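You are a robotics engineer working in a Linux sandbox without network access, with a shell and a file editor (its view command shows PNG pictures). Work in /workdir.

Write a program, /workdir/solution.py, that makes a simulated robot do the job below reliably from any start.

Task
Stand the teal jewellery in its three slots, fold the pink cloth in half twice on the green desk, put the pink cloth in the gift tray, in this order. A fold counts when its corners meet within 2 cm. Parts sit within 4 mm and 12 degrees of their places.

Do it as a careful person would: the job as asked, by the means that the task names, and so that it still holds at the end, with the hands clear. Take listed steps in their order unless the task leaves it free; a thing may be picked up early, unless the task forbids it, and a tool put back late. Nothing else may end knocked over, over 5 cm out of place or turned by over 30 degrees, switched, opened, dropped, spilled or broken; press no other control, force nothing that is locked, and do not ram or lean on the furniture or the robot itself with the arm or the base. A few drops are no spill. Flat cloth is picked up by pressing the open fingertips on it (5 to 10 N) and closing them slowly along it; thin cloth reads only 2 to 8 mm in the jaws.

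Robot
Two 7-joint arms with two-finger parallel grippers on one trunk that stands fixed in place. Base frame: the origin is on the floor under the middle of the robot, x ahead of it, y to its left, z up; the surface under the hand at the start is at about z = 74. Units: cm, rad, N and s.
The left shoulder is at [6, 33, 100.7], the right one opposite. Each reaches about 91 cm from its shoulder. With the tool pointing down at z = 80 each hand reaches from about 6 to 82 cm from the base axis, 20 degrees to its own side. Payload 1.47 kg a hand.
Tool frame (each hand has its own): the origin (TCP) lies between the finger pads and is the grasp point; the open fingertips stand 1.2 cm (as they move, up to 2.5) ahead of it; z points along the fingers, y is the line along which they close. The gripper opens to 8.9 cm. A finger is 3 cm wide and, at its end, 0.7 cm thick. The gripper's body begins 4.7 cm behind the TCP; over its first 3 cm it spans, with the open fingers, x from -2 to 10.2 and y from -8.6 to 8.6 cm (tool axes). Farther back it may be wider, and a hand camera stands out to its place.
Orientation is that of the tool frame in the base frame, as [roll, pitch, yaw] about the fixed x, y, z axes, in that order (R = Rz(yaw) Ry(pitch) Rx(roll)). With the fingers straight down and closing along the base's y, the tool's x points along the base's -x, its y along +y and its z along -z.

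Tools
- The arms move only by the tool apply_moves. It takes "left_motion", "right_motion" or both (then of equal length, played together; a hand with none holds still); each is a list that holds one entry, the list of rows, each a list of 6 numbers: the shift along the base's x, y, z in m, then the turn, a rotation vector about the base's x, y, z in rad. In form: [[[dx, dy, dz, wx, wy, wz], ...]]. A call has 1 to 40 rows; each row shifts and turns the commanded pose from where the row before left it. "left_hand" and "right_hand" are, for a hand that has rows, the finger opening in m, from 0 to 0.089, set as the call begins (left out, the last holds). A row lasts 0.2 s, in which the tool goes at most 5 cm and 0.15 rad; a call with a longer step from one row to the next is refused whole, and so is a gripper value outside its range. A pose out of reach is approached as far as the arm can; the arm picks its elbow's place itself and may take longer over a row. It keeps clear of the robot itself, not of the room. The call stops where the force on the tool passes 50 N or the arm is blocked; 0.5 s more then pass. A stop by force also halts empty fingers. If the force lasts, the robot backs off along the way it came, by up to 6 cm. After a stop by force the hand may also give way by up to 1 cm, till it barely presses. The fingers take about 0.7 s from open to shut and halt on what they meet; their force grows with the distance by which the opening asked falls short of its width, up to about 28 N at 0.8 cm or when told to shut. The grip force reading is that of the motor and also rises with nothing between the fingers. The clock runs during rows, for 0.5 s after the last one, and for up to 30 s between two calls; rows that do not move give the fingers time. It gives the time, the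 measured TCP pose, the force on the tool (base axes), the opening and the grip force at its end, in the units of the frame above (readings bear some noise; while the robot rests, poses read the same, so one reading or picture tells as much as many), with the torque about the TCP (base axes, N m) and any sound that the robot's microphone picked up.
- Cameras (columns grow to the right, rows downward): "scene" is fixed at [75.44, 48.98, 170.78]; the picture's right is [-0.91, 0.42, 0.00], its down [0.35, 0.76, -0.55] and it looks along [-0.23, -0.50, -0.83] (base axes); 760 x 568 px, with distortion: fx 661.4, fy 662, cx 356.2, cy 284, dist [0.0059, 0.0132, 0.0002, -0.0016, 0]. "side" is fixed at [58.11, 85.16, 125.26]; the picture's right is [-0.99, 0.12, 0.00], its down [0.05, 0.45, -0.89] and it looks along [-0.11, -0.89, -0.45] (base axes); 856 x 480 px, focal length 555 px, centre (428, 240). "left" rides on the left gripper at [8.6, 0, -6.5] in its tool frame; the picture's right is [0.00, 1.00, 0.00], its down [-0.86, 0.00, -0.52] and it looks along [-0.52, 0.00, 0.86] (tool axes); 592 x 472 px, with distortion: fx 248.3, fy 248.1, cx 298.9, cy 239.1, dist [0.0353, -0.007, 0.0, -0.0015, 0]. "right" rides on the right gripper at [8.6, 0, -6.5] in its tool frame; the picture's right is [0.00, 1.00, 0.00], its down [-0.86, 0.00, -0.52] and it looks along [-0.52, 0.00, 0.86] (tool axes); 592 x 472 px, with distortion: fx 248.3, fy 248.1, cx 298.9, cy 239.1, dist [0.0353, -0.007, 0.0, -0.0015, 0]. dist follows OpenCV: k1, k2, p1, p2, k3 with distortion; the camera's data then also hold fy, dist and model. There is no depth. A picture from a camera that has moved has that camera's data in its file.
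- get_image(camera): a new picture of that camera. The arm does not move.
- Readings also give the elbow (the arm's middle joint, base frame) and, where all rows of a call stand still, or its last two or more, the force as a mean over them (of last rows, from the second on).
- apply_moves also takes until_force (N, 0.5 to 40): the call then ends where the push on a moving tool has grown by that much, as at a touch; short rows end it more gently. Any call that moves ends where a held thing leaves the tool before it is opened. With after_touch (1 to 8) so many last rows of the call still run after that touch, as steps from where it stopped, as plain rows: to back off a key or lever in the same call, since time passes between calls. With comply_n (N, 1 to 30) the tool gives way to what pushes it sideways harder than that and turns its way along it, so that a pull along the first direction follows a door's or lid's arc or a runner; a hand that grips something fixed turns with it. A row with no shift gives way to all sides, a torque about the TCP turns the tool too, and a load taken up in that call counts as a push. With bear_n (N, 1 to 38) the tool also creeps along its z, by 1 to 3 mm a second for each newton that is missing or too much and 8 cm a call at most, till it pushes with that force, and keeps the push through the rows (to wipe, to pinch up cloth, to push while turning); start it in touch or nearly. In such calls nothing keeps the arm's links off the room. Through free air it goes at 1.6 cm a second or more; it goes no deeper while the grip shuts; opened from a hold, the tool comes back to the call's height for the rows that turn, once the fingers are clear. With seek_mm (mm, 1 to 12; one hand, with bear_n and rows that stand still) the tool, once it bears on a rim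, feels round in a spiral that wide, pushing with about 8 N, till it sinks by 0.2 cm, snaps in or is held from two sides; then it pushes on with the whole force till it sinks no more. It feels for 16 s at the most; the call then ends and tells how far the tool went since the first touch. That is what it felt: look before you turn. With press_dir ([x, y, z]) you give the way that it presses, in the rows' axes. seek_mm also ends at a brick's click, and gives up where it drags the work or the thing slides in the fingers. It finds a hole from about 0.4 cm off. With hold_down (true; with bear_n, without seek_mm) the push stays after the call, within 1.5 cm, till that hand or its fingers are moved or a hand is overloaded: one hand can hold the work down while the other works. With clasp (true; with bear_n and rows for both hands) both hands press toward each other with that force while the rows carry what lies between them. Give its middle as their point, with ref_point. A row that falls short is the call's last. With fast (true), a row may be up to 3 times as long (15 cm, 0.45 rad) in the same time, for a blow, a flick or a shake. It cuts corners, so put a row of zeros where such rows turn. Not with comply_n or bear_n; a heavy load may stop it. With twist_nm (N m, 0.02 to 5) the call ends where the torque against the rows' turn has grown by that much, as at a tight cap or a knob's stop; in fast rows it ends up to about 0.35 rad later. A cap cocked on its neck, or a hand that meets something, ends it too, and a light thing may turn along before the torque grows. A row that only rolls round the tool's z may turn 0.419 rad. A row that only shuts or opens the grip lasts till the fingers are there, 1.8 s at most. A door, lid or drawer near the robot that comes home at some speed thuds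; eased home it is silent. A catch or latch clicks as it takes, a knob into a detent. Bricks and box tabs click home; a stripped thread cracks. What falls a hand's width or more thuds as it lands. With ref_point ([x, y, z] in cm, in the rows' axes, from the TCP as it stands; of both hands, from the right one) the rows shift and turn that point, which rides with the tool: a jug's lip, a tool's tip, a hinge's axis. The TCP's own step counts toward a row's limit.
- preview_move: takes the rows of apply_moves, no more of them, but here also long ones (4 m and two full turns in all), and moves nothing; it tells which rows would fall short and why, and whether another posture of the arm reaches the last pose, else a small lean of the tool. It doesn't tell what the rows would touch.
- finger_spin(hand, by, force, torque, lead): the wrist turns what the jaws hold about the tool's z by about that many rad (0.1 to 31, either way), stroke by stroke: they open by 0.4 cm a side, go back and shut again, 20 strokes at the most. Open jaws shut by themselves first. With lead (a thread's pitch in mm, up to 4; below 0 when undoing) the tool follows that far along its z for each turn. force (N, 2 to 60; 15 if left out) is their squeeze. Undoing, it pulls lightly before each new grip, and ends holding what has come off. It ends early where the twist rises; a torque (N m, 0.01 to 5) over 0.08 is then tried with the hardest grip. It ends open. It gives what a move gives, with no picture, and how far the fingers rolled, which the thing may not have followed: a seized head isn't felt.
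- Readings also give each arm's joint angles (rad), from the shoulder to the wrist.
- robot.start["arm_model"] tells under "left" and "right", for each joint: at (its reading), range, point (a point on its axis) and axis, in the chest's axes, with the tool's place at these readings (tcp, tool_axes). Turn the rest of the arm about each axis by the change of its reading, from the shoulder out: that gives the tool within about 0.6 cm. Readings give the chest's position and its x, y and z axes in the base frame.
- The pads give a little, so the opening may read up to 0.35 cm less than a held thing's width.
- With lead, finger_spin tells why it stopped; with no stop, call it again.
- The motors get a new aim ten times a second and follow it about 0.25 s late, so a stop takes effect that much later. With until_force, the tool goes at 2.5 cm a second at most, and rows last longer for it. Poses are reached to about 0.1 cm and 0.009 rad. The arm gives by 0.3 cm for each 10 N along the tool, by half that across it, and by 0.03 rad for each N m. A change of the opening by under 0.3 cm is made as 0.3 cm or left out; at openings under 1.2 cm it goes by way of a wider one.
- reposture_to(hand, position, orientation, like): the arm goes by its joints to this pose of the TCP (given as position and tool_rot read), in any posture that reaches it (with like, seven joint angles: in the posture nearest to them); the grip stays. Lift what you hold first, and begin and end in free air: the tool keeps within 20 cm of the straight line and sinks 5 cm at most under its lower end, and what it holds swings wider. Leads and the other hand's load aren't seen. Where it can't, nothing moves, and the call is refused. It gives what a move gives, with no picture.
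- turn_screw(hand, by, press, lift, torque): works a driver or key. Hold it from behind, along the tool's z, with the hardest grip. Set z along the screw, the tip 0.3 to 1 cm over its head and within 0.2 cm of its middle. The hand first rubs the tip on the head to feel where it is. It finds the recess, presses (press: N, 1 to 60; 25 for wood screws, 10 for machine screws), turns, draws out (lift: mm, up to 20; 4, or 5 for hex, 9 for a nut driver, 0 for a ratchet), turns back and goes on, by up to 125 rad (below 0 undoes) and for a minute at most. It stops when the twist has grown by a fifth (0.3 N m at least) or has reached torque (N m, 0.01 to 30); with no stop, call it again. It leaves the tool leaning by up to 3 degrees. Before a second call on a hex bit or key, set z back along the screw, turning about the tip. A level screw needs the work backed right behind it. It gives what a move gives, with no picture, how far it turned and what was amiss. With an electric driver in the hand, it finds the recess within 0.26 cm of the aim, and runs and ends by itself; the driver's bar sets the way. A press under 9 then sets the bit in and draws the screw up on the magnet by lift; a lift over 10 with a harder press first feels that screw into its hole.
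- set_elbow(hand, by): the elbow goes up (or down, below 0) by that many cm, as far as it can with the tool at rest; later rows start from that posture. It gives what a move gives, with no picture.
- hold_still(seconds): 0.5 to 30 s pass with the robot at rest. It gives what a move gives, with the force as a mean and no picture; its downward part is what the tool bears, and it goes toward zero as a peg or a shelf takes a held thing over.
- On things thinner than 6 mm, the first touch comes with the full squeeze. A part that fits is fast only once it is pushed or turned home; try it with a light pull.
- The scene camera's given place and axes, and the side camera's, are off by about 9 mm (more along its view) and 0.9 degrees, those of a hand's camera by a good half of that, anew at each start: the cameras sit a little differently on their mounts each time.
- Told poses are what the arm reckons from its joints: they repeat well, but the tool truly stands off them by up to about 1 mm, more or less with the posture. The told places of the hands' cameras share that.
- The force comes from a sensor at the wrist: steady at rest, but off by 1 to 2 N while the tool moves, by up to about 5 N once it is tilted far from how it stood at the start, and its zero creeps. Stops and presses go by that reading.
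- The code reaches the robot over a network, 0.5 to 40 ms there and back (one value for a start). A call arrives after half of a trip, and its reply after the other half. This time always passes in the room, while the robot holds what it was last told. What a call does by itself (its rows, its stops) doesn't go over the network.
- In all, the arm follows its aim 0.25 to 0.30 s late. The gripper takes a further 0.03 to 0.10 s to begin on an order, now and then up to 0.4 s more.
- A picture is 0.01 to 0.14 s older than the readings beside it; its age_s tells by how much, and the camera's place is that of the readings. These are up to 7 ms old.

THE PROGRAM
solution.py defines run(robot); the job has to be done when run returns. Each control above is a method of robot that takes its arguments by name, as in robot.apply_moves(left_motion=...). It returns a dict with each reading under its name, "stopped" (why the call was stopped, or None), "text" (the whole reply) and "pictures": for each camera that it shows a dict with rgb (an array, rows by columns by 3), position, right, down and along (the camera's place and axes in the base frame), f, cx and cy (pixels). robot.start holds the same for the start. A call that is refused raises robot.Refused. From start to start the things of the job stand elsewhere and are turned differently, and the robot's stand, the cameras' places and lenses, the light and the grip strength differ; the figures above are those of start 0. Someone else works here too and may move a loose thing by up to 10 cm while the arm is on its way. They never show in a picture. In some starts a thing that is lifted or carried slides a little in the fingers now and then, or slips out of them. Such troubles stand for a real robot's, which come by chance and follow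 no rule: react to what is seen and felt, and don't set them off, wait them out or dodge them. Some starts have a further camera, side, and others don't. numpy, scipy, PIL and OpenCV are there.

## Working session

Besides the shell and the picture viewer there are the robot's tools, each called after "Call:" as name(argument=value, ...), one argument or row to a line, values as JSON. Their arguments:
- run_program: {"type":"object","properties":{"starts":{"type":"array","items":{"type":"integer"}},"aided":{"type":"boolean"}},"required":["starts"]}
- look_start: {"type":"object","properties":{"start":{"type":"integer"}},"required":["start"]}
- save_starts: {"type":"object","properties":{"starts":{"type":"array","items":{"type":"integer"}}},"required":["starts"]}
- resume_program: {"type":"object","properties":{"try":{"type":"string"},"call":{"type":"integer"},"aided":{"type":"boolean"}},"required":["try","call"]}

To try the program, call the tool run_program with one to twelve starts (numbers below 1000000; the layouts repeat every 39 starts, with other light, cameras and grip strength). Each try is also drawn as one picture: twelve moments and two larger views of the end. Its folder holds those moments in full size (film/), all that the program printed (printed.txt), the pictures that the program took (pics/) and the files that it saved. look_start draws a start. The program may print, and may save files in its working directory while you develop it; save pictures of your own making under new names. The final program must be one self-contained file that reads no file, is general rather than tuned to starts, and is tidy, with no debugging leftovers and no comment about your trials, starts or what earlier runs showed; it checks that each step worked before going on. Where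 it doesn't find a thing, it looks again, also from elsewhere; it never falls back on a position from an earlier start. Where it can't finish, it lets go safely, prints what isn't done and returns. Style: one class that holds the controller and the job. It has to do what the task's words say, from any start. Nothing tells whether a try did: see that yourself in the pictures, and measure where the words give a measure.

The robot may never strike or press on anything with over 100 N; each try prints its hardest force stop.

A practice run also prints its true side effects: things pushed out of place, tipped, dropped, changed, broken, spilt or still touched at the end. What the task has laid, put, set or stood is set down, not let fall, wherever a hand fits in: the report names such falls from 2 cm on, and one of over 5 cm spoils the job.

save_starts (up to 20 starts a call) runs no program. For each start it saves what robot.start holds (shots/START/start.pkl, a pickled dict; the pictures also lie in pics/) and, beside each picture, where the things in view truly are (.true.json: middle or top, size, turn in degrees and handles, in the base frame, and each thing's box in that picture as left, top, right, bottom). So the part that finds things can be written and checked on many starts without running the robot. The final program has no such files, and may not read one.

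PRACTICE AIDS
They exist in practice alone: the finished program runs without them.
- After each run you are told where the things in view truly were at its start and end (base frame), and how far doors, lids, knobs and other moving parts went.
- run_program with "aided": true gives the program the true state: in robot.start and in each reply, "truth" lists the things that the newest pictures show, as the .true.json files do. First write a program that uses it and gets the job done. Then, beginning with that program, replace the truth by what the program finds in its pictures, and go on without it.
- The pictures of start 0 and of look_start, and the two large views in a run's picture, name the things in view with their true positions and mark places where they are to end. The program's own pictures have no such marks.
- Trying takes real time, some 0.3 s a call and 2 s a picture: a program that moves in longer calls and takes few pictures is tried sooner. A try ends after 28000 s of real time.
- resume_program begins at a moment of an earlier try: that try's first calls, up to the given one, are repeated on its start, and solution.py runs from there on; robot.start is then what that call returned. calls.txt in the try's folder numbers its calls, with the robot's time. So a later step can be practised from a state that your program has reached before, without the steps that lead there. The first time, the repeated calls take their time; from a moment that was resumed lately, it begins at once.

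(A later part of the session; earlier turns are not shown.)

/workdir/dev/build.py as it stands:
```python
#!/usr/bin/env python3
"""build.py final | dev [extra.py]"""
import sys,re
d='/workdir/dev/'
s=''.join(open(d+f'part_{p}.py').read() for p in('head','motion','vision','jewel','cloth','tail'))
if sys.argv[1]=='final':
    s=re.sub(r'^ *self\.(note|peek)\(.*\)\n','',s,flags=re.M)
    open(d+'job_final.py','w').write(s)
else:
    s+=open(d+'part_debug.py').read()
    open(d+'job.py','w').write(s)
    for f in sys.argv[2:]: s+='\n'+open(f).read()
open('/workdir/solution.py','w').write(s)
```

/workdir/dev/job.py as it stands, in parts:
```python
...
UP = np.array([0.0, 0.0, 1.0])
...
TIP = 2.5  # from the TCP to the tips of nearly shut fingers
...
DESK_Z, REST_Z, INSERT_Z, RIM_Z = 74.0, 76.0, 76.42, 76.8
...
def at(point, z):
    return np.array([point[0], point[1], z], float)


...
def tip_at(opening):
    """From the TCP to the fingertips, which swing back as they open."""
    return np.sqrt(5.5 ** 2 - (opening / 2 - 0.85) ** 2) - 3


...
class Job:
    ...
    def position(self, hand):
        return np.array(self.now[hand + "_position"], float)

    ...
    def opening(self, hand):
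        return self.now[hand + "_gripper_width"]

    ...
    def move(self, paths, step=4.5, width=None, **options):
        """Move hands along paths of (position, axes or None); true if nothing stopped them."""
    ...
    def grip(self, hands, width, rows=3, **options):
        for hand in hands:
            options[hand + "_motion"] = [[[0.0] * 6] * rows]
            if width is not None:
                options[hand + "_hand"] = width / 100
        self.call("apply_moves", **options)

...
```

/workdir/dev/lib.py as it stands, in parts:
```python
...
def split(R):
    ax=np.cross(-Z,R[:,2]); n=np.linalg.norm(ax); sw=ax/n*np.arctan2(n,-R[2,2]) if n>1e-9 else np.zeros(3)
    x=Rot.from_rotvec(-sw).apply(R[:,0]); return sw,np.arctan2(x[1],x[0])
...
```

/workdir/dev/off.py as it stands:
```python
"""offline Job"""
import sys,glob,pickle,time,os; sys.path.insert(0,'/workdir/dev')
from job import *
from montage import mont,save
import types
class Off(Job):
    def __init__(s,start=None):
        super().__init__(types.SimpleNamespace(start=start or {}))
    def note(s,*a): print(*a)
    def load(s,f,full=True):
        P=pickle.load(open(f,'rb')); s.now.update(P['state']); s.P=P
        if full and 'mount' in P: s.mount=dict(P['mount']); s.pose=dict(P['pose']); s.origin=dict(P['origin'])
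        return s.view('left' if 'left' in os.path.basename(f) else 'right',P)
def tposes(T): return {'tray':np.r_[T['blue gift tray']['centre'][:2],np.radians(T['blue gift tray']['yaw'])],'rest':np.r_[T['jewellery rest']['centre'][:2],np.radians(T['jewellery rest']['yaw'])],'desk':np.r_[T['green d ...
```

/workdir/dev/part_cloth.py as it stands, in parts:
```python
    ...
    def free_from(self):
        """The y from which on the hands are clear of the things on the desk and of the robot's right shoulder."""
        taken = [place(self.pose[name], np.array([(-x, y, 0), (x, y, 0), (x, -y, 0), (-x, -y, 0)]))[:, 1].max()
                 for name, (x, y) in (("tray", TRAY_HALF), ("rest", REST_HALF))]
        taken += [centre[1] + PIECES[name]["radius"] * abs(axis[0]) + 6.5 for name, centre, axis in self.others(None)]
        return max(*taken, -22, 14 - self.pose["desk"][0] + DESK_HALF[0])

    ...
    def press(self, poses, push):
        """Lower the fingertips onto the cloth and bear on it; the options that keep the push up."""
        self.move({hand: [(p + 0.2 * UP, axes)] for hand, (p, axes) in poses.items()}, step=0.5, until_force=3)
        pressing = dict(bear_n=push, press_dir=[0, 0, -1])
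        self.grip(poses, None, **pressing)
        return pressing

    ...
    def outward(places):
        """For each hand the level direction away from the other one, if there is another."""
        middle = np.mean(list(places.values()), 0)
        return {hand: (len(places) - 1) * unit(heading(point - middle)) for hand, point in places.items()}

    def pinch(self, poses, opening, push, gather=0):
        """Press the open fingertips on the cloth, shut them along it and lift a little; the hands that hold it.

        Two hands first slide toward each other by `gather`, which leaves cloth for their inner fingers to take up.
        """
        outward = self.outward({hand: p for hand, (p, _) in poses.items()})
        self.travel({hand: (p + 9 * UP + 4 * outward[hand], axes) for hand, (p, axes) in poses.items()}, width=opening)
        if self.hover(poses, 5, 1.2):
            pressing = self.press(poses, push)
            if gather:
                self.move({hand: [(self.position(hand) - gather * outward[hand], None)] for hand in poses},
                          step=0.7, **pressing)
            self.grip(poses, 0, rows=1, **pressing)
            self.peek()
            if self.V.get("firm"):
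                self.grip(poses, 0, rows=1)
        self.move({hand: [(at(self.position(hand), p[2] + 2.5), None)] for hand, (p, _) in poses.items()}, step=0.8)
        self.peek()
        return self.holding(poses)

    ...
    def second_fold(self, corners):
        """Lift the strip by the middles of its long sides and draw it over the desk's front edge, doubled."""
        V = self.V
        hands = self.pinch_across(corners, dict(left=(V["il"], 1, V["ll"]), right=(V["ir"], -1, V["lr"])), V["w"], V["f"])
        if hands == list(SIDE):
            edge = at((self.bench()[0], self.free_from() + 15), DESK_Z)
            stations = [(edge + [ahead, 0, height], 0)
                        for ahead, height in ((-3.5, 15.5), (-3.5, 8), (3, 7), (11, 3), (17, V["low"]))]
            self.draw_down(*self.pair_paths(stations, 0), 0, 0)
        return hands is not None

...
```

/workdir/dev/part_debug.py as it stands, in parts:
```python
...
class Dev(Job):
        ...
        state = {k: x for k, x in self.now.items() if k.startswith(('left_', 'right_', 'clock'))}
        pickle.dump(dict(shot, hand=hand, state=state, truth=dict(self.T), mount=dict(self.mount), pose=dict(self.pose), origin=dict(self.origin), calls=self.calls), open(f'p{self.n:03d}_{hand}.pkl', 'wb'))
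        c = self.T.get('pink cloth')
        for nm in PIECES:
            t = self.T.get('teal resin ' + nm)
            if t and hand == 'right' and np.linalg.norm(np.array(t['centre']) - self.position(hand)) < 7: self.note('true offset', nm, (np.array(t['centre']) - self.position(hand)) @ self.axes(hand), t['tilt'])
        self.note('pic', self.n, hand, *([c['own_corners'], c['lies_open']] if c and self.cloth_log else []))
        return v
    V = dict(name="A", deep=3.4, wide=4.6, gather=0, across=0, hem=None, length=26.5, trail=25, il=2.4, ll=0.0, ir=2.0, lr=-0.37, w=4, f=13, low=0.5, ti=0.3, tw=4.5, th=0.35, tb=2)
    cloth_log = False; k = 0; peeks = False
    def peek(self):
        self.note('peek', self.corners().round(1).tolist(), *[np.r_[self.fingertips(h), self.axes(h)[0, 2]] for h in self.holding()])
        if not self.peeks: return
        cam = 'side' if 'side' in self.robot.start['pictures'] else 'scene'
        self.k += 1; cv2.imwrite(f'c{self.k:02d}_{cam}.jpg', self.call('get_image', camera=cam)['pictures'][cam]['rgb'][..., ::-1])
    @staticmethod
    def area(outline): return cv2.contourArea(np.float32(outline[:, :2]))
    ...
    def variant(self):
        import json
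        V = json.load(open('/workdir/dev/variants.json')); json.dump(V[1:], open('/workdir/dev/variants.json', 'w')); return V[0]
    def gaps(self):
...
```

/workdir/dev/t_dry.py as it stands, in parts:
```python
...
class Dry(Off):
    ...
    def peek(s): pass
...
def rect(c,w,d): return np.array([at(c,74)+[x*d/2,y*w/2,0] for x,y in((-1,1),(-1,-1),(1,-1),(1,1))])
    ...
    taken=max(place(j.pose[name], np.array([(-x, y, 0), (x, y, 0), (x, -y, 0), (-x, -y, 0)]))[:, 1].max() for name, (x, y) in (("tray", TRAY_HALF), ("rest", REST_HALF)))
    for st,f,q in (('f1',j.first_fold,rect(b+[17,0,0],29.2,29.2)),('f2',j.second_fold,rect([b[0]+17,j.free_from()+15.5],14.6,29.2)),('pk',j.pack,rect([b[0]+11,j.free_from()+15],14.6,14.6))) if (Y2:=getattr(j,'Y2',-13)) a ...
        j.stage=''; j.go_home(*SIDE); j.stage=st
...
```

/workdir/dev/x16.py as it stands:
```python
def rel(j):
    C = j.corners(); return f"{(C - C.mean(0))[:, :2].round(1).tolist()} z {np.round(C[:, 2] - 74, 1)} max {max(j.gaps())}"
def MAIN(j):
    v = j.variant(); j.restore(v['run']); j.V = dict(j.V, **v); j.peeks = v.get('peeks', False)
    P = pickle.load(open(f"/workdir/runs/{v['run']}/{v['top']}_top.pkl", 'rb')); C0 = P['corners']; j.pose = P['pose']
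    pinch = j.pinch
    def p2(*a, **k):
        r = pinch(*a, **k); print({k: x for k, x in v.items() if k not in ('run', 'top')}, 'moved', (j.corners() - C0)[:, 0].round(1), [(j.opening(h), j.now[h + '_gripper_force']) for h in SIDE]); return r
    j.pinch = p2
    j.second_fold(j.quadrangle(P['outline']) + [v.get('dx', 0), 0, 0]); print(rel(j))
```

```bash
cd /workdir/dev; python3 - <<'E'
p='part_cloth.py'; s=open(p).read()
s=s.replace('abs(axis[0]) + 6.5 for','abs(axis[0]) + 8 for').replace("self.free_from() + 15), DESK_Z)","self.free_from() + 13), DESK_Z)")
s=s.replace('''            self.peek()
            if self.V.get("firm"):
                self.grip(poses, 0, rows=1)
        self.move({hand: [(at(self.position(hand), p[2] + 2.5), None)] for hand, (p, _) in poses.items()}, step=0.8)
        self.peek()
''','''        self.move({hand: [(at(self.position(hand) - self.V["ease"] * outward[hand], p[2] + 2.5), None)]
                   for hand, (p, _) in poses.items()}, step=0.8)
''')
s=s.replace('''        self.move({hand: [(p + 0.2 * UP, axes)] for hand, (p, axes) in poses.items()}, step=0.5, until_force=3)
''','''        self.move({hand: [(p + (tip_at(self.opening(hand)) - TIP + 0.3) * UP, axes)] for hand, (p, axes) in poses.items()},
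                  step=0.5, until_force=3)
''')
open(p,'w').write(s)
p='part_debug.py'; s=open(p).read()
s=s.replace('V = dict(name="A", ','V = dict(name="A", ease=0.5, ').replace('w=4, f=13, low=0.5','w=7.6, f=13, low=1.2')
open(p,'w').write(s)
s=open('t_dry.py').read()
s=s.replace("rect([b[0]+11,j.free_from()+15]","rect([b[0]+11,j.free_from()+13]")
open('t_dry.py','w').write(s)
import json
b=dict(run='064_start221',top='c11')
json.dump([dict(b,**v) for v in [dict(w=7.6,dx=0.5),dict(w=8.9),dict(w=6.4),dict(w=7.6,f=8)]],open('/workdir/dev/variants.json','w'))
E
python3 build.py dev x16.py
```

```text
(no output)
```

Call:
resume_program(
  try="064_start221",
  call=215,
  aided=true,
)

```text
start 221: the program ran to its end; ended at 492 s after 11 calls; force stops 0; side effects: none; picture: runs/069_start221/film.png
truly, at the start (base frame, cm): blue gift tray middle [49.5, -17.7, 75.4], turned -14.0 degrees; teal resin bangle middle [37.5, 26.7, 78.2], turned 100.0 degrees; teal resin ring middle [38.8, 19.4, 76.5], turned 100.0 degrees; teal resin pendant middle [39.7, 14.2, 76.7], turned 100.0 degrees; pink cloth middle [61.8, 19.8, 75.6], its own corners [[64.3, 10.0, 74.1], [56.7, 16.1, 74.1], [64.7, 31.3, 74.1], [68.5, 28.9, 74.1]], 27% lying open; green desk top [54.9, -6.2, 74.0], turned -90.0 degrees; gift tray top [48.6, -21.3, 74.4], turned -14.0 degrees; jewellery rest middle [38.4, 21.5, 75.0], turned -80.0 degrees; door lever middle [82.2, 56.2, 102.1], turned to -0.0 degrees (shut 0.0, open 40.0)
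truly, at the end (base frame, cm): blue gift tray middle [49.5, -17.7, 75.4], turned -14.0 degrees; teal resin bangle middle [68.1, -18.7, 78.2], turned 70.0 degrees; teal resin ring middle [65.4, -26.0, 76.5], turned 70.0 degrees; teal resin pendant middle [63.5, -30.9, 76.7], turned 69.0 degrees; pink cloth middle [42.9, 11.2, 74.5], its own corners [[36.0, 18.6, 74.1], [38.5, 19.2, 74.5], [37.3, 18.8, 74.3], [34.2, 16.3, 74.1]], 26% lying open; green desk top [54.9, -6.2, 74.0], turned -90.0 degrees; gift tray top [48.6, -21.3, 74.4], turned -14.0 degrees; jewellery rest middle [66.1, -24.1, 75.0], turned -110.0 degrees
truly, parts that move: door lever turns from 0 (shut) to 40 (open) degrees: -0 at the start, -0 to -0 on the way, -0 at the end
{'w': 7.6, 'dx': 0.5} moved [ 3.7 -3.6 -3.7  3. ] [(1.04, 26.0), (0.29, 26.0)]
[[-0.5, 0.4], [2.0, 1.0], [0.8, 0.6], [-2.3, -1.9]] z [0.1 0.5 0.3 0.1] max 5.2
```

Call:
resume_program(
  try="064_start221",
  call=215,
  aided=true,
)

```text
start 221: the program ran to its end; ended at 495 s after 11 calls; force stops 0; side effects: none; picture: runs/070_start221/film.png
truly, at the start (base frame, cm): blue gift tray middle [49.5, -17.7, 75.4], turned -14.0 degrees; teal resin bangle middle [37.5, 26.7, 78.2], turned 100.0 degrees; teal resin ring middle [38.8, 19.4, 76.5], turned 100.0 degrees; teal resin pendant middle [39.7, 14.2, 76.7], turned 100.0 degrees; pink cloth middle [61.8, 19.8, 75.6], its own corners [[64.3, 10.0, 74.1], [56.7, 16.1, 74.1], [64.7, 31.3, 74.1], [68.5, 28.9, 74.1]], 27% lying open; green desk top [54.9, -6.2, 74.0], turned -90.0 degrees; gift tray top [48.6, -21.3, 74.4], turned -14.0 degrees; jewellery rest middle [38.4, 21.5, 75.0], turned -80.0 degrees; door lever middle [82.2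, 56.2, 102.1], turned to -0.0 degrees (shut 0.0, open 40.0)
truly, at the end (base frame, cm): blue gift tray middle [49.5, -17.7, 75.4], turned -14.0 degrees; teal resin bangle middle [68.1, -18.7, 78.2], turned 70.0 degrees; teal resin ring middle [65.4, -26.0, 76.5], turned 70.0 degrees; teal resin pendant middle [63.5, -30.9, 76.7], turned 69.0 degrees; pink cloth middle [43.7, 11.3, 74.6], its own corners [[37.0, 18.3, 74.5], [37.6, 18.5, 74.3], [37.1, 18.5, 74.4], [36.8, 17.5, 74.4]], 23% lying open; green desk top [54.9, -6.2, 74.0], turned -90.0 degrees; gift tray top [48.6, -21.3, 74.4], turned -14.0 degrees; jewellery rest middle [66.1, -24.1, 75.0], turned -110.0 degrees
truly, parts that move: door lever turns from 0 (shut) to 40 (open) degrees: -0 at the start, -0 to -0 on the way, -0 at the end
{'w': 8.9} moved [ 5.  -4.5 -4.5  4.8] [(0.4, 7.1), (0.47, 16.6)]
[[-0.1, 0.1], [0.5, 0.3], [-0.0, 0.3], [-0.3, -0.7]] z [0.5 0.3 0.4 0.4] max 1.3
```

Call:
resume_program(
  try="064_start221",
  call=215,
  aided=true,
)

```text
start 221: the program ran to its end; ended at 495 s after 11 calls; force stops 0; side effects: none; picture: runs/071_start221/film.png
truly, at the start (base frame, cm): blue gift tray middle [49.5, -17.7, 75.4], turned -14.0 degrees; teal resin bangle middle [37.5, 26.7, 78.2], turned 100.0 degrees; teal resin ring middle [38.8, 19.4, 76.5], turned 100.0 degrees; teal resin pendant middle [39.7, 14.2, 76.7], turned 100.0 degrees; pink cloth middle [61.8, 19.8, 75.6], its own corners [[64.3, 10.0, 74.1], [56.7, 16.1, 74.1], [64.7, 31.3, 74.1], [68.5, 28.9, 74.1]], 27% lying open; green desk top [54.9, -6.2, 74.0], turned -90.0 degrees; gift tray top [48.6, -21.3, 74.4], turned -14.0 degrees; jewellery rest middle [38.4, 21.5, 75.0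], turned -80.0 degrees; door lever middle [82.2, 56.2, 102.1], turned to -0.0 degrees (shut 0.0, open 40.0)
truly, at the end (base frame, cm): blue gift tray middle [49.5, -17.7, 75.4], turned -14.0 degrees; teal resin bangle middle [68.1, -18.7, 78.2], turned 70.0 degrees; teal resin ring middle [65.4, -26.0, 76.5], turned 70.0 degrees; teal resin pendant middle [63.5, -30.9, 76.7], turned 69.0 degrees; pink cloth middle [42.2, 10.8, 74.5], its own corners [[35.4, 18.1, 74.1], [35.8, 17.3, 74.1], [35.4, 17.3, 74.3], [33.8, 15.7, 74.1]], 26% lying open; green desk top [54.9, -6.2, 74.0], turned -90.0 degrees; gift tray top [48.6, -21.3, 74.4], turned -14.0 degrees; jewellery rest middle [66.1, -24.1, 75.0], turned -110.0 degrees
truly, parts that move: door lever turns from 0 (shut) to 40 (open) degrees: -0 at the start, -0 to -0 on the way, -0 at the end
{'w': 6.4} moved [ 3.3 -3.1 -3.1  3. ] [(0.32, 8.0), (0.32, 4.1)]
[[0.3, 1.0], [0.7, 0.2], [0.3, 0.2], [-1.3, -1.4]] z [0.1 0.1 0.3 0.1] max 2.9
```

Call:
resume_program(
  try="064_start221",
  call=215,
  aided=true,
)

```text
start 221: the program ran to its end; ended at 495 s after 11 calls; force stops 0; side effects: none; picture: runs/072_start221/film.png
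truly, at the start (base frame, cm): blue gift tray middle [49.5, -17.7, 75.4], turned -14.0 degrees; teal resin bangle middle [37.5, 26.7, 78.2], turned 100.0 degrees; teal resin ring middle [38.8, 19.4, 76.5], turned 100.0 degrees; teal resin pendant middle [39.7, 14.2, 76.7], turned 100.0 degrees; pink cloth middle [61.8, 19.8, 75.6], its own corners [[64.3, 10.0, 74.1], [56.7, 16.1, 74.1], [64.7, 31.3, 74.1], [68.5, 28.9, 74.1]], 27% lying open; green desk top [54.9, -6.2, 74.0], turned -90.0 degrees; gift tray top [48.6, -21.3, 74.4], turned -14.0 degrees; jewellery rest middle [38.4, 21.5, 75.0], turned -80.0 degrees; door lever middle [82.2, 56.2, 102.1], turned to -0.0 degrees (shut 0.0, open 40.0)
truly, at the end (base frame, cm): blue gift tray middle [49.5, -17.7, 75.4], turned -14.0 degrees; teal resin bangle middle [68.1, -18.7, 78.2], turned 70.0 degrees; teal resin ring middle [65.4, -26.0, 76.5], turned 70.0 degrees; teal resin pendant middle [63.5, -30.9, 76.7], turned 69.0 degrees; pink cloth middle [42.6, 11.0, 74.5], its own corners [[35.3, 17.8, 74.2], [35.9, 17.9, 74.2], [35.7, 17.7, 74.2], [35.1, 16.8, 74.2]], 24% lying open; green desk top [54.9, -6.2, 74.0], turned -90.0 degrees; gift tray top [48.6, -21.3, 74.4], turned -14.0 degrees; jewellery rest middle [66.1, -24.1, 75.0], turned -110.0 degrees
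truly, parts that move: door lever turns from 0 (shut) to 40 (open) degrees: -0 at the start, -0 to -0 on the way, -0 at the end
{'w': 7.6, 'f': 8} moved [ 3.8 -3.2 -3.2  3.6] [(0.36, 6.6), (0.32, 7.8)]
[[-0.2, 0.2], [0.4, 0.3], [0.2, 0.1], [-0.4, -0.8]] z [0.2 0.2 0.2 0.2] max 1.4
```

```bash
cd /workdir; for r in 069 070 071 072; do echo == $r; cat runs/$r*/log.txt | sed 's/ q \[.*\]//' | grep -E '#(7) |peek' | tr -s ' ' | cut -c1-110; done
```

```text
== 069
 483.2 #7 apply l n22 [26.38 15.29 91.88] F [-0.7 0.1 -0.3] w 1.04 25.8 
 483.2 #7 apply r n22 [26.49 6.57 91.97] F [-0.2 0.3 -0.1] w 0.29 26.0 
 484.2 #8 peek [[26.0, 16.7, 77.8], [26.1, 16.4, 79.0], [25.9, 17.7, 78.6], [24.4, 14.9, 76.1]] [26.42 15.27 8
 488.4 #9 peek [[36.6, 18.5, 74.1], [39.4, 18.9, 74.4], [38.1, 18.7, 74.3], [34.8, 16.3, 74.1]] [46.92 15.24 7
== 070
 485.7 #7 apply l n22 [26.38 15.24 91.91] F [-0.2 -0.2 -0.5] w 0.4 7.4 
 485.7 #7 apply r n22 [26.51 6.52 91.93] F [0.1 0.3 0. ] w 0.47 16.6 
 486.7 #8 peek [[25.1, 17.6, 79.3], [27.2, 17.1, 79.5], [27.2, 18.1, 79.1], [25.0, 16.9, 79.1]] [26.39 15.23 8
 490.8 #9 peek [[37.0, 18.3, 74.2], [37.7, 18.5, 74.1], [37.2, 18.5, 74.2], [36.9, 17.4, 74.2]] [46.92 15.27 7
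== 071
 485.7 #7 apply l n22 [26.36 15.14 91.81] F [ 0. -0.1 -0.2] w 0.32 8.3 
 485.7 #7 apply r n22 [26.3 6.64 91.92] F [ 0. 0.4 -0.1] w 0.32 4.1 
 486.7 #8 peek [[25.5, 16.9, 77.7], [26.1, 15.3, 78.2], [25.4, 16.8, 77.6], [24.8, 14.4, 76.3]] [26.38 15.15 8
 490.9 #9 peek [[35.4, 18.1, 74.1], [35.8, 17.3, 74.1], [35.5, 17.3, 74.2], [33.8, 15.6, 74.1]] [46.93 15.26 7
== 072
 485.5 #7 apply l n22 [26.4 15.2 91.74] F [ 0. -0.2 -0.2] w 0.36 6.9 
 485.5 #7 apply r n22 [26.43 6.54 91.97] F [0. 0.1 0.1] w 0.32 7.8 
 486.5 #8 peek [[25.6, 17.3, 77.8], [26.8, 16.2, 77.8], [26.7, 17.3, 77.6], [25.3, 16.5, 77.5]] [26.44 15.19 8
 490.9 #9 peek [[35.3, 17.9, 74.2], [35.9, 17.9, 74.1], [35.8, 17.7, 74.2], [35.2, 16.8, 74.2]] [46.99 15.24 7
```

```bash
cd /workdir/dev; cat t_out.py; python3 t_out.py 064 | cut -c1-170 | head -120
```

```text
"""outcome of each spread by what the hands truly held (from the hang peek)"""
import re,glob,sys,ast,numpy as np
from collections import defaultdict
R=defaultdict(list)
for f in sorted(glob.glob(f'/workdir/runs/{sys.argv[1]}*/log.txt')):
    prev=None;cur={}
    for l in open(f):
        w=l.split()
        if len(w)<3 or w[2] in('apply','repos'): continue
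        if w[2]=='TOP':
            a=float(w[4]) if w[4]!='None' else 0
            if prev is not None and 'peek' in cur and 'kind' in cur:
                C,H=cur['peek']
                if len(H)==2:
                    near=[tuple(np.flatnonzero(np.linalg.norm(C-h[:3],axis=1)<7)) for h in H]
                    n=sorted(map(len,near))
                    t='none' if n==[0,0] else 'one' if n==[0,1] else 'multi' if n[1]>1 else 'adj' if (near[0][0]-near[1][0])%2 else 'diag'
                    comb=H[0][2]>99.5 and 0
                    R[(prev>0.6,t)].append(f"{prev:.2f}>{a:.2f}{cur['kind']}{'c' if H[0][0]<FRONT+15 else 'd'}")
                else: R[(prev>0.6,'single')].append(f"{prev:.2f}>{a:.2f}")
            prev=a;cur={}
        elif w[2]=='mount': FRONT=float(re.search(r"'desk': array\(\[ *([\d.]+)",l)[1])-25
        elif w[2]=='pair': cur['kind']='P'+w[4][0]
        elif w[2]=='hem': cur['kind']='H'
        elif w[2]=='peek' and 'peek' not in cur:
            m=re.match(r'.*peek (\[\[.*?\]\])(.*)',l); C=np.array(ast.literal_eval(m[1])); H=[np.array(x.split(),float) for x in re.findall(r'\[([^\]]*)\]',m[2])]
            cur['peek']=(C,H)
for k in sorted(R): print(k,len(R[k]),' '.join(x.replace('0.','.') for x in R[k]))
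(False, 'adj') 26 .26>.87Pac .47>.65Psd .18>.61Psc .21>.81Psc .35>.45Pac .45>.80Pad .43>.44Psc .44>.83Psd .36>.68Pad .23>.78Psc .34>.61Psc .21>.78Pac .44>.66Psd .48>.71Pa
(False, 'diag') 4 .30>.44Psc .30>.48Pac .31>.45Psc .44>.62Psd
(False, 'multi') 3 .48>.47Psd .34>.36Pac .49>.46Psd
(False, 'none') 2 .51>.48Psc .47>.47Pac
(False, 'one') 5 .38>.47Pac .30>.37Psd .31>.44Psc .47>.61Psd .46>.48Psc
(False, 'single') 6 .29>.35 .21>.43 .18>.33 .33>.37 .37>.42 .22>.17
(True, 'adj') 54 .65>.66PFd .66>.96PFc .96>.97PFc .98>.97PFc .61>.75PDd .75>.93PAc .93>1.00PBc 1.00>.96PAc .96>1.00PFc .81>.86PDd .80>.86PFc .86>.97PCd .99>.87PAc .87>.95
(True, 'one') 1 .62>.87PDc
(True, 'single') 7 .87>.38 .86>.35 .93>.34 .91>.30 .66>.35 .98>.31 .86>.39
```

```bash
cd /workdir/dev; python3 t_out.py 064 | grep -E "'adj'" | fold -w 200; for d in ../runs/064*; do grep -h -E "TOP|pair|PINCH|span|mend " $d/log.txt | python3 -c "
import sys,re
L=[l.split() for l in sys.stdin]; prev=None; buf=[]
for w in L:
    if w[2]=='TOP':
        a=float(w[4])
        if prev and prev>0.6 and a<0.45: print('$d'[-3:],w[3],prev,a,' | '.join(buf)[:230])
        prev=a; buf=[]
    else: buf.append(' '.join(w[2:]))
"; done
```

```text
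(False, 'adj') 26 .26>.87Pac .47>.65Psd .18>.61Psc .21>.81Psc .35>.45Pac .45>.80Pad .43>.44Psc .44>.83Psd .36>.68Pad .23>.78Psc .34>.61Psc .21>.78Pac .44>.66Psd .48>.71Pad .37>.96Pac .45>.81Pad .42>.7
3Psc .20>.60Pac .60>.86Pad .58>.70Psd .25>.53Psc .53>.66Psd .20>.62Psd .17>.47Psc .47>.86Psd .48>.85Psd
(True, 'adj') 54 .65>.66PFd .66>.96PFc .96>.97PFc .98>.97PFc .61>.75PDd .75>.93PAc .93>1.00PBc 1.00>.96PAc .96>1.00PFc .81>.86PDd .80>.86PFc .86>.97PCd .99>.87PAc .87>.95PAc .97>.97PFd .83>.82PDc .82>
.90PCd .90>.93PCc .68>.79PFc .79>.92PBd .78>.79PBc .79>.95PCd .95>.98PFc .98>1.00PCc 1.00>1.00PBc 1.00>.99PBc .99>.58PDc .61>.77PDd .78>.87PBd .87>.98PFc .98>.91PDd .81>.95PFc .95>.94PFd .97>.91PFc .9
1>.97PAc .73>.75PCd .75>.74PBc .74>.96PFd .86>1.00PBc 1.00>.58PDc .70>.71PBc .71>.79PBd .79>.54PBd .87>.92PDd .92>.86PDc .86>.86PFc .61>.90PCc .90>.91PBc .91>.94PBd .86>.84PFc .84>.87PAc .87>.93PCd .9
3>.94PAc .94>.96PAc
221 3 0.87 0.38 pair 0 D [64.04 9.25] [36.75 8.85] | PINCH ['left', 'right'] 0.29 0.25
223 4 0.86 0.35 pair 0 A [61.35 -5.04] [34.97 -3.78] | PINCH ['left', 'right'] 0.24 0.32
224 8 0.93 0.34 pair 0 C [67.23 -3.4 ] [41.46 -3.87] | PINCH ['left', 'right'] 0.13 0.2
227 6 0.91 0.3 pair 0 F [67.86 -6.5 ] [39. -4.83] | PINCH ['left', 'right'] 0.21 0.23 | span 12.56 [-0.5 -7.2 -0.5] [ 0.2 6.6 -0.1]
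227 9 0.66 0.35 pair 0 D [69.14 2.93] [40.88 2.69] | PINCH ['left', 'right'] 0.23 0.29
228 5 0.98 0.31 pair 0 D [73.08 5.56] [45.01 6.62] | PINCH ['left', 'right'] 0.24 0.2
231 7 0.86 0.39 pair 0 A [46.88 4.37] [75.25 0.16] | PINCH ['left', 'right'] 0.14 0.2
```

```bash
cd /workdir; ls runs/070_start221/film | tail -5; python3 - <<'E'
import cv2,numpy as np
ims=[]
for r in ('066','067','068','069','070','071','072'):
    im=cv2.imread(f'runs/{r}_start221/film.png')[690:900,880:1130]; im=cv2.resize(im,(450,378),interpolation=cv2.INTER_CUBIC); cv2.putText(im,r,(3,14),0,0.5,(0,0,255),1); ims.append(im)
ims.append(im*0)
cv2.imwrite('view/a.png',np.vstack([np.hstack(ims[:4]),np.hstack(ims[4:])]))
E
```

```text
07_491s.png
08_491s.png
09_495s.png
10_495s.png
11_495s.png
```

View /workdir/view/a.png

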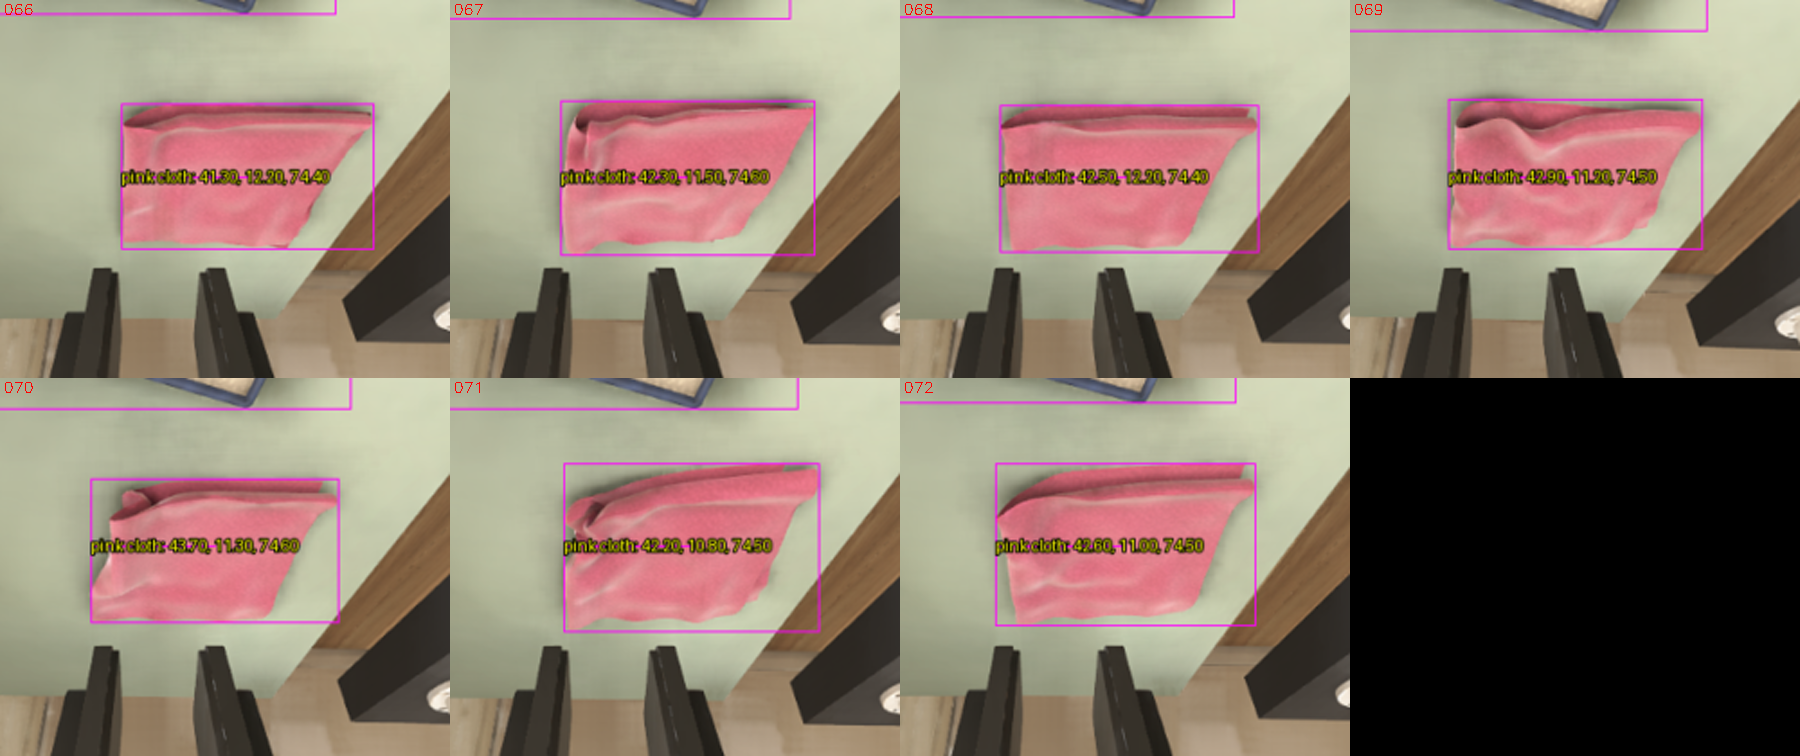

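```bash
cd /workdir/dev; python3 - <<'E'
import json
b=dict(run='064_start221',top='c11')
json.dump([dict(b,**v) for v in [dict(w=4.9,f=8),dict(w=8.9,f=8,dx=-0.5),dict(w=8.9,f=8,dx=0.5,il=2.0),dict(w=8.9,f=6,ease=0.25)]],open('/workdir/dev/variants.json','w'))
E
```

```text
(no output)
```

Call:
resume_program(
  try="064_start221",
  call=215,
  aided=true,
)

```text
start 221: the program ran to its end; ended at 495 s after 11 calls; force stops 0; side effects: none; picture: runs/073_start221/film.png
truly, at the start (base frame, cm): blue gift tray middle [49.5, -17.7, 75.4], turned -14.0 degrees; teal resin bangle middle [37.5, 26.7, 78.2], turned 100.0 degrees; teal resin ring middle [38.8, 19.4, 76.5], turned 100.0 degrees; teal resin pendant middle [39.7, 14.2, 76.7], turned 100.0 degrees; pink cloth middle [61.8, 19.8, 75.6], its own corners [[64.3, 10.0, 74.1], [56.7, 16.1, 74.1], [64.7, 31.3, 74.1], [68.5, 28.9, 74.1]], 27% lying open; green desk top [54.9, -6.2, 74.0], turned -90.0 degrees; gift tray top [48.6, -21.3, 74.4], turned -14.0 degrees; jewellery rest middle [38.4, 21.5, 75.0], turned -80.0 degrees; door lever middle [82.2, 56.2, 102.1], turned to -0.0 degrees (shut 0.0, open 40.0)
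truly, at the end (base frame, cm): blue gift tray middle [49.5, -17.7, 75.4], turned -14.0 degrees; teal resin bangle middle [68.1, -18.7, 78.2], turned 70.0 degrees; teal resin ring middle [65.4, -26.0, 76.5], turned 70.0 degrees; teal resin pendant middle [63.5, -30.9, 76.7], turned 69.0 degrees; pink cloth middle [41.5, 10.7, 74.4], its own corners [[34.1, 17.2, 74.6], [34.4, 17.5, 74.5], [34.1, 17.3, 74.5], [33.7, 16.2, 74.5]], 25% lying open; green desk top [54.9, -6.2, 74.0], turned -90.0 degrees; gift tray top [48.6, -21.3, 74.4], turned -14.0 degrees; jewellery rest middle [66.1, -24.1, 75.0], turned -110.0 degrees
truly, parts that move: door lever turns from 0 (shut) to 40 (open) degrees: -0 at the start, -0 to -0 on the way, -0 at the end
{'w': 4.9, 'f': 8} moved [ 2.1 -1.7 -1.7  1.9] [(0.4, 25.9), (0.25, 25.5)]
[[0.0, 0.1], [0.3, 0.4], [0.0, 0.2], [-0.4, -0.9]] z [0.6 0.5 0.5 0.5] max 1.5
```

Call:
resume_program(
  try="064_start221",
  call=215,
  aided=true,
)

```text
start 221: the program ran to its end; ended at 493 s after 11 calls; force stops 0; side effects: none; picture: runs/074_start221/film.png
truly, at the start (base frame, cm): blue gift tray middle [49.5, -17.7, 75.4], turned -14.0 degrees; teal resin bangle middle [37.5, 26.7, 78.2], turned 100.0 degrees; teal resin ring middle [38.8, 19.4, 76.5], turned 100.0 degrees; teal resin pendant middle [39.7, 14.2, 76.7], turned 100.0 degrees; pink cloth middle [61.8, 19.8, 75.6], its own corners [[64.3, 10.0, 74.1], [56.7, 16.1, 74.1], [64.7, 31.3, 74.1], [68.5, 28.9, 74.1]], 27% lying open; green desk top [54.9, -6.2, 74.0], turned -90.0 degrees; gift tray top [48.6, -21.3, 74.4], turned -14.0 degrees; jewellery rest middle [38.4, 21.5, 75.0], turned -80.0 degrees; door lever middle [82.2, 56.2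, 102.1], turned to -0.0 degrees (shut 0.0, open 40.0)
truly, at the end (base frame, cm): blue gift tray middle [49.5, -17.7, 75.4], turned -14.0 degrees; teal resin bangle middle [68.1, -18.7, 78.2], turned 70.0 degrees; teal resin ring middle [65.4, -26.0, 76.5], turned 70.0 degrees; teal resin pendant middle [63.5, -30.9, 76.7], turned 69.0 degrees; pink cloth middle [43.0, 11.0, 74.4], its own corners [[36.5, 17.6, 75.0], [35.7, 17.0, 75.2], [35.1, 17.0, 76.0], [35.7, 15.8, 75.0]], 26% lying open; green desk top [54.9, -6.2, 74.0], turned -90.0 degrees; gift tray top [48.6, -21.3, 74.4], turned -14.0 degrees; jewellery rest middle [66.1, -24.1, 75.0], turned -110.0 degrees
truly, parts that move: door lever turns from 0 (shut) to 40 (open) degrees: -0 at the start, -0 to -0 on the way, -0 at the end
{'w': 8.9, 'f': 8, 'dx': -0.5} moved [ 4.4 -3.5 -3.5  4. ] [(1.12, 26.0), (0.29, 25.7)]
[[0.8, 0.8], [-0.0, 0.1], [-0.6, 0.1], [-0.0, -1.1]] z [1.  1.2 2.  1. ] max 2.0
```

Call:
resume_program(
  try="064_start221",
  call=215,
  aided=true,
)

```text
start 221: the program ran to its end; ended at 495 s after 11 calls; force stops 0; side effects: none; picture: runs/075_start221/film.png
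truly, at the start (base frame, cm): blue gift tray middle [49.5, -17.7, 75.4], turned -14.0 degrees; teal resin bangle middle [37.5, 26.7, 78.2], turned 100.0 degrees; teal resin ring middle [38.8, 19.4, 76.5], turned 100.0 degrees; teal resin pendant middle [39.7, 14.2, 76.7], turned 100.0 degrees; pink cloth middle [61.8, 19.8, 75.6], its own corners [[64.3, 10.0, 74.1], [56.7, 16.1, 74.1], [64.7, 31.3, 74.1], [68.5, 28.9, 74.1]], 27% lying open; green desk top [54.9, -6.2, 74.0], turned -90.0 degrees; gift tray top [48.6, -21.3, 74.4], turned -14.0 degrees; jewellery rest middle [38.4, 21.5, 75.0], turned -80.0 degrees; door lever middle [82.2, 56.2, 102.1], turned to -0.0 degrees (shut 0.0, open 40.0)
truly, at the end (base frame, cm): blue gift tray middle [49.5, -17.7, 75.4], turned -14.0 degrees; teal resin bangle middle [68.1, -18.7, 78.2], turned 70.0 degrees; teal resin ring middle [65.4, -26.0, 76.5], turned 70.0 degrees; teal resin pendant middle [63.5, -30.9, 76.7], turned 69.0 degrees; pink cloth middle [42.5, 9.7, 74.8], its own corners [[34.9, 16.0, 74.1], [37.2, 16.9, 75.0], [33.0, 11.0, 74.1], [32.1, 11.1, 74.1]], 27% lying open; green desk top [54.9, -6.2, 74.0], turned -90.0 degrees; gift tray top [48.6, -21.3, 74.4], turned -14.0 degrees; jewellery rest middle [66.1, -24.1, 75.0], turned -110.0 degrees
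truly, parts that move: door lever turns from 0 (shut) to 40 (open) degrees: -0 at the start, -0 to -0 on the way, -0 at the end
{'w': 8.9, 'f': 8, 'dx': 0.5, 'il': 2.0} moved [ 4.1 -4.  -3.6  3.8] [(1.04, 23.7), (0.36, 8.5)]
[[0.6, 2.2], [2.9, 3.1], [-1.3, -2.8], [-2.2, -2.7]] z [0.1 1.  0.1 0.1] max 7.7
```

```bash
cd /workdir/dev; cat part_vision.py
```

```text
    # -------------------------------------------------------------- pictures

    def picture(self, hand):
        return self.view(hand, self.call("get_image", camera=hand)["pictures"][hand])

    def view(self, hand, shot):
        """A hand camera's picture with its lens, its colour masks and the part that the fingers leave free."""
        rgb = np.asarray(shot["rgb"], np.float32)
        red, blue, _ = np.moveaxis(shades(cv2.GaussianBlur(rgb, (0, 0), 0.8)), -1, 0)
        view = dict(hand=hand, rgb=rgb, position=np.array(shot["position"]), lens=shot.get("dist", np.zeros(5)),
                    axes=Rotation.from_matrix([shot["right"], shot["down"], shot["along"]]).as_matrix(),
                    focal=np.array([shot["f"], shot.get("fy", shot["f"])]), centre=np.array([shot["cx"], shot["cy"]]),
                    teal=red < -0.3, pink=(red > 0.2) & (red + 2 * blue > 0.15),
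                    green=(abs(red + 0.06) < 0.15) & (abs(blue + 0.14) < 0.14) & (rgb[..., 1] > 50))
        free = np.zeros(rgb.shape[:2], np.uint8)
        free[1:int(0.85 * len(free)), 1:-1] = 1
        gap = self.opening(hand) / 2
        tip = tip_at(2 * gap) + 0.55
        finger = [(gap - 0.5, tip), (gap + 1.3, tip), (gap - 0.5, -5), (gap / 2 + 7, -5), (gap / 2 + 5, -2.5)]
        for side in (-1, 1):
            corners = np.array([(x, side * y, z) for x in (-2, 2) for y, z in finger])
            pixels = self.project(view, self.position(hand) + corners @ self.axes(hand).T)
            cv2.fillConvexPoly(free, cv2.convexHull(pixels[pixels[:, 1] > 0].astype(np.int32)), 0)
        view["free"] = free > 0
        view["bare"] = view["free"] & ~grow(view["teal"] | view["pink"], 2)
        return view

    def camera(self, view, mount=None):
        """Place and axes of the camera, corrected for how it sits on its mount."""
        mount = self.mount[view["hand"]] if mount is None else mount
        return view["position"] + mount[:3] @ view["axes"], turn(mount[3:]).T @ view["axes"]

    def project(self, view, points, mount=None):
        eye, axes = self.camera(view, mount)
        local = (points - eye) @ axes.T
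        x, y = np.moveaxis(local[..., :2] / np.maximum(local[..., 2:], 1e-3), -1, 0)
        k1, k2, p1, p2, k3 = view["lens"]
        r = np.minimum(x * x + y * y, 3)
        gain = 1 + r * (k1 + r * (k2 + r * k3))
        bent = np.stack([x * gain + 2 * p1 * x * y + p2 * (r + 2 * x * x),
                         y * gain + 2 * p2 * x * y + p1 * (r + 2 * y * y)], -1)
        return np.where((r < 3)[..., None], bent * view["focal"] + view["centre"], -999)

    @staticmethod
    def sample(image, pixels):
        """Colours or mask values at a two-dimensional array of pixel positions."""
        values = cv2.remap(image.astype(np.float32), pixels.astype(np.float32), None, cv2.INTER_LINEAR)
        return values > 0.5 if image.dtype == bool else values

    def from_above(self, view, low, high, cell, z, *layers):
        """A grid of points at height z, and layers of the picture as they look there."""
        xs, ys = np.arange(low[0], high[0], cell), np.arange(low[1], high[1], cell)
        grid = np.stack(np.meshgrid(xs, ys, [z], indexing="ij"), -1)[:, :, 0]
        pixels = self.project(view, grid)
        return [grid] + [self.sample(view[layer], pixels) for layer in layers]

    def on_desk(self, points, margin=0.0):
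        return (np.abs(unplace(self.pose["desk"], points)[..., :2]) < np.array(DESK_HALF) - margin).all(-1)

    def match(self, view, name, centre, span, yaws, cell):
        """The pose near `centre` at which the thing's looks correlate best with the picture, and how well."""
        z, patches = LOOKS[name]
        radius = np.hypot(*patches[0][1])
        low, high = centre[:2] - span - radius, centre[:2] + span + radius
        grid, rgb, seen = self.from_above(view, low, high, cell, z, "rgb", "bare")
        seen = (seen & self.on_desk(grid)).astype(np.float32)
        image = shades(rgb) * seen[..., None]
        half = int(radius / cell)
        window = grid[:2 * half + 1, :2 * half + 1] - grid[half, half]

        def slide(layer, stencil):
            return cv2.matchTemplate(np.ascontiguousarray(layer), stencil.astype(np.float32), cv2.TM_CCORR)

        best = (None, -1.0)
        for yaw in yaws:
            local = (window @ turn(UP * yaw))[..., :2]
            looks, inside = np.zeros(window.shape), np.zeros(window.shape[:2])
            for middle, size, colour in patches:
                patch = (np.abs(local - middle) < size).all(-1)
                looks[patch], inside[patch] = shades(colour), 1
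            count = slide(seen, inside) + 1
            image_sum = np.array([slide(image[..., k], inside) for k in range(3)])
            looks_sum = np.array([slide(seen, looks[..., k]) for k in range(3)])
            shared = slide(image, looks) - (image_sum * looks_sum).sum(0) / count
            image_spread = slide((image ** 2).sum(-1), inside) - (image_sum ** 2).sum(0) / count
            looks_spread = slide(seen, (looks ** 2).sum(-1)) - (looks_sum ** 2).sum(0) / count
            spread = np.sqrt(np.abs(np.maximum(image_spread, looks_spread / 4) * looks_spread)) + 1e-2
            score = shared / spread * np.minimum(count / inside.sum() / 0.6, 1)
            i, j = np.unravel_index(np.argmax(score), score.shape)
            if score[i, j] > best[1]:
                best = (np.r_[grid[i + half, j + half, :2], yaw], score[i, j])
        return best

    def edges(self, view, name, pose, reach):
        """Where the picture shows the points of a thing's outline, looked for within `reach` of that pose."""
        eye = unplace(pose, self.camera(view)[0])
        model = []
        for middle, half, z_without, z_within, step in OUTLINES[name]:
            for k in range(4):
                out, along = unit(k * np.pi / 2), unit((k + 1) * np.pi / 2)
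                depth, length = half[k % 2], half[1 - k % 2]
                z = z_without if (eye - at(middle, 0)) @ out > depth else z_within
                if z is not None:
                    offsets = np.linspace(-0.85, 0.85, int(np.clip(4 * length, 1, 24)) + 2)[1:-1] * length
                    model += [np.r_[at(middle, z) + depth * out + o * along, out, step, depth] for o in offsets]
        local, out, step, depth = np.split(np.array(model), [3, 6, 9], axis=1)
        points, out = place(pose, local), out @ turn(UP * pose[2]).T
        pixels = self.project(view, points)
        along = self.project(view, points + 0.05 * np.cross(UP, out)) - pixels
        along /= np.linalg.norm(along, axis=1, keepdims=True) + 1e-9
        across = along[:, ::-1] * [-1, 1]
        scale = (across * (self.project(view, points + 0.05 * out) - pixels)).sum(1, keepdims=True) / 0.05
        across *= np.sign(scale)
        offsets = np.arange(-24, 24.1, 0.5)
        near = np.abs(offsets) <= np.maximum(np.minimum(reach, depth) * np.abs(scale), 2)
        scan = pixels[:, None] + offsets[:, None] * across[:, None]
        colours = np.mean([self.sample(view["rgb"], scan + k * along[:, None]) for k in (-1.5, -0.5, 0.5, 1.5)], 0)
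        slope = -2 * gaussian_filter1d((colours * step[:, None]).sum(-1), 1.6, axis=1, order=1)
        peak = np.argmax(np.where(near, slope, -np.inf), 1).clip(1, len(offsets) - 2)
        before, top, after = (slope[np.arange(len(peak)), peak + k] for k in (-1, 0, 1))
        offset = offsets[peak] + 0.25 * (before - after) / np.minimum(before - 2 * top + after, -1e-6)
        visible = (self.sample(view["bare"], scan) | ~near).all(1)
        found = visible & (top > 2) & (top >= before) & (top >= after)
        return dict(view=view, name=name, local=local[found], across=across[found], visible=visible.sum(),
                    pixels=(pixels + offset[:, None] * across)[found])

    def misfit(self, edges, pose, mount=None):
        pixels = self.project(edges["view"], place(pose, edges["local"]), mount)
        return ((pixels - edges["pixels"]) * edges["across"]).sum(1)

    def fit(self, view, name, pose, reaches=(0.8, 0.4, 0.2), share=0.55):
        """The thing's pose from its edges in one picture, or None if too few of them agree."""
        for reach in reaches:
            edges, start = self.edges(view, name, pose, reach), pose
            if len(edges["local"]) < 12:
                return None
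            pose = least_squares(lambda p: np.r_[self.misfit(edges, p), (p - start) * [1, 1, 10]], start,
                                 loss="cauchy").x
        return pose if (np.abs(self.misfit(edges, pose)) < 1.5).sum() > share * edges["visible"] else None

    def search(self, view, name):
        """The thing's pose anywhere on the desk, or None."""
        yaws = np.radians(np.arange(0, 360 if name == "tray" else 180, 6))
        pose, score = self.match(view, name, self.pose["desk"], np.array(DESK_HALF), yaws, 0.5)
        if score < 0.6:
            return None
        pose = self.match(view, name, pose, 1.5, pose[2] + np.radians([-4, -2, 0, 2, 4]), 0.25)[0]
        pose = self.fit(view, name, pose, share=0.3)
        if pose is not None and name == "rest":
            flipped = pose + [0, 0, np.pi]
            if name in self.pose:
                return pose if np.cos(pose[2] - self.pose[name][2]) > 0 else flipped
            return max(pose, flipped, key=lambda p: sum(self.likeness(view, n, *self.stand(n, p)) for n in PIECES))
        return pose

    def find_desk(self, views):
        """The desk's pose, from where its front part parts green from the rest best, then from its edges."""
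        cell, border, votes = 0.5, 12, 0
        for view in views:
            grid, green, bare = self.from_above(view, (8, -95), (95, 75), cell, DESK_Z, "green", "bare")
            votes = votes + np.where(green, 1.0, -1.0) * bare
        front = np.ones((2 * border, int(2 * DESK_HALF[1] / cell)), np.float32)
        stencil = np.pad(front, ((border, 0), (border, border)), constant_values=-1)
        score = cv2.matchTemplate(np.sign(votes).astype(np.float32), stencil, cv2.TM_CCORR)
        i, j = np.unravel_index(np.argmax(score), score.shape)
        pose = np.r_[grid[i + border, j + border, :2] + DESK_HALF, 0]
        fits = [self.fit(view, "desk", pose, (2, 0.8, 0.4), 0.3) for view in views]
        fits = [fit for fit in fits if fit is not None]
        return np.mean(fits, 0) if fits else None

    def calibrate(self, views):
        """Fit the camera mounts and the poses of desk, rest and tray to all pictures together."""
        names, sightings = list(OUTLINES), []
        for view in views:
            for name in names:
                pose = self.pose[name]
                if name != "desk":
                    pose, score = self.match(view, name, pose, 2.5, pose[2] + np.radians([-2, 0, 2]), 0.25)
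                    if score < 0.55:
                        continue
                pose = self.fit(view, name, pose, (2, 0.8, 0.4) if name == "desk" else (0.8, 0.4, 0.2), 0.3)
                if pose is not None:
                    sightings.append(self.edges(view, name, pose, 0.25))

        def unpack(x):
            return dict(zip(SIDE, x[:12].reshape(2, 6))), dict(zip(names, x[12:].reshape(-1, 3)))

        def misfits(x):
            mounts, poses = unpack(x)
            return np.concatenate([mount / MOUNT_SPREAD for mount in mounts.values()]
                                  + [self.misfit(e, poses[e["name"]], mounts[e["view"]["hand"]]) for e in sightings])

        x = np.concatenate([*self.mount.values(), *(self.pose[name] for name in names)])
        for loss in ("soft_l1", "cauchy"):
            x = least_squares(misfits, x, loss=loss, f_scale=0.8, x_scale="jac", max_nfev=40).x
            self.mount, self.pose = unpack(x)
            sightings = [self.edges(e["view"], e["name"], self.pose[e["name"]], 0.25) for e in sightings]

    def overview(self, hand, y):
        return np.array([self.pose["desk"][0] - 15, y, 104.5]), tool(0, np.radians(25))

    def locate(self, name, hand):
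        """Find the rest or the tray anew: from above its last place, then from across the desk."""
        middle = self.pose["desk"][1]
        poses = [self.overview(hand, middle + SIDE[hand] * y) for y in (20, 5, 32)]
        if name in self.pose:
            target = at(self.pose[name], DESK_Z)
            poses.insert(0, self.viewpoint(hand, target, bearing(hand, target), 24))
        for goal in poses:
            self.travel({hand: goal})
            pose = self.search(self.picture(hand), name)
            if pose is not None:
                self.pose[name] = pose
                return
        raise RuntimeError(f"the {name} was not found")

    def survey(self):
        """Find the desk, the rest and the tray, and learn how the hand cameras sit on their mounts."""
        views = [self.view(hand, self.now["pictures"][hand]) for hand in SIDE]
        for hand in SIDE:
            self.unwind(hand, np.array([36, 22 * SIDE[hand], 105.0]), tool(0, np.radians(20)))
            views.append(self.picture(hand))
        desk = self.find_desk(views)
        if desk is None:
            raise RuntimeError("the desk was not found")
        self.pose["desk"] = desk
        things = {"left": "rest", "right": "tray"}
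        self.travel({hand: self.overview(hand, desk[1] + 22 * SIDE[hand]) for hand in SIDE})
        for hand, name in things.items():
            views.append(self.picture(hand))
            pose = self.search(views[-1], name)
            if pose is None:
                self.locate(name, hand)
            else:
                self.pose[name] = pose
        for facing in (-1.3, 1.3):
            self.travel({hand: self.viewpoint(hand, at(self.pose[name], REST_Z), facing, 17)
                         for hand, name in things.items()})
            views += [self.picture(hand) for hand in SIDE]
        self.calibrate(views)
```

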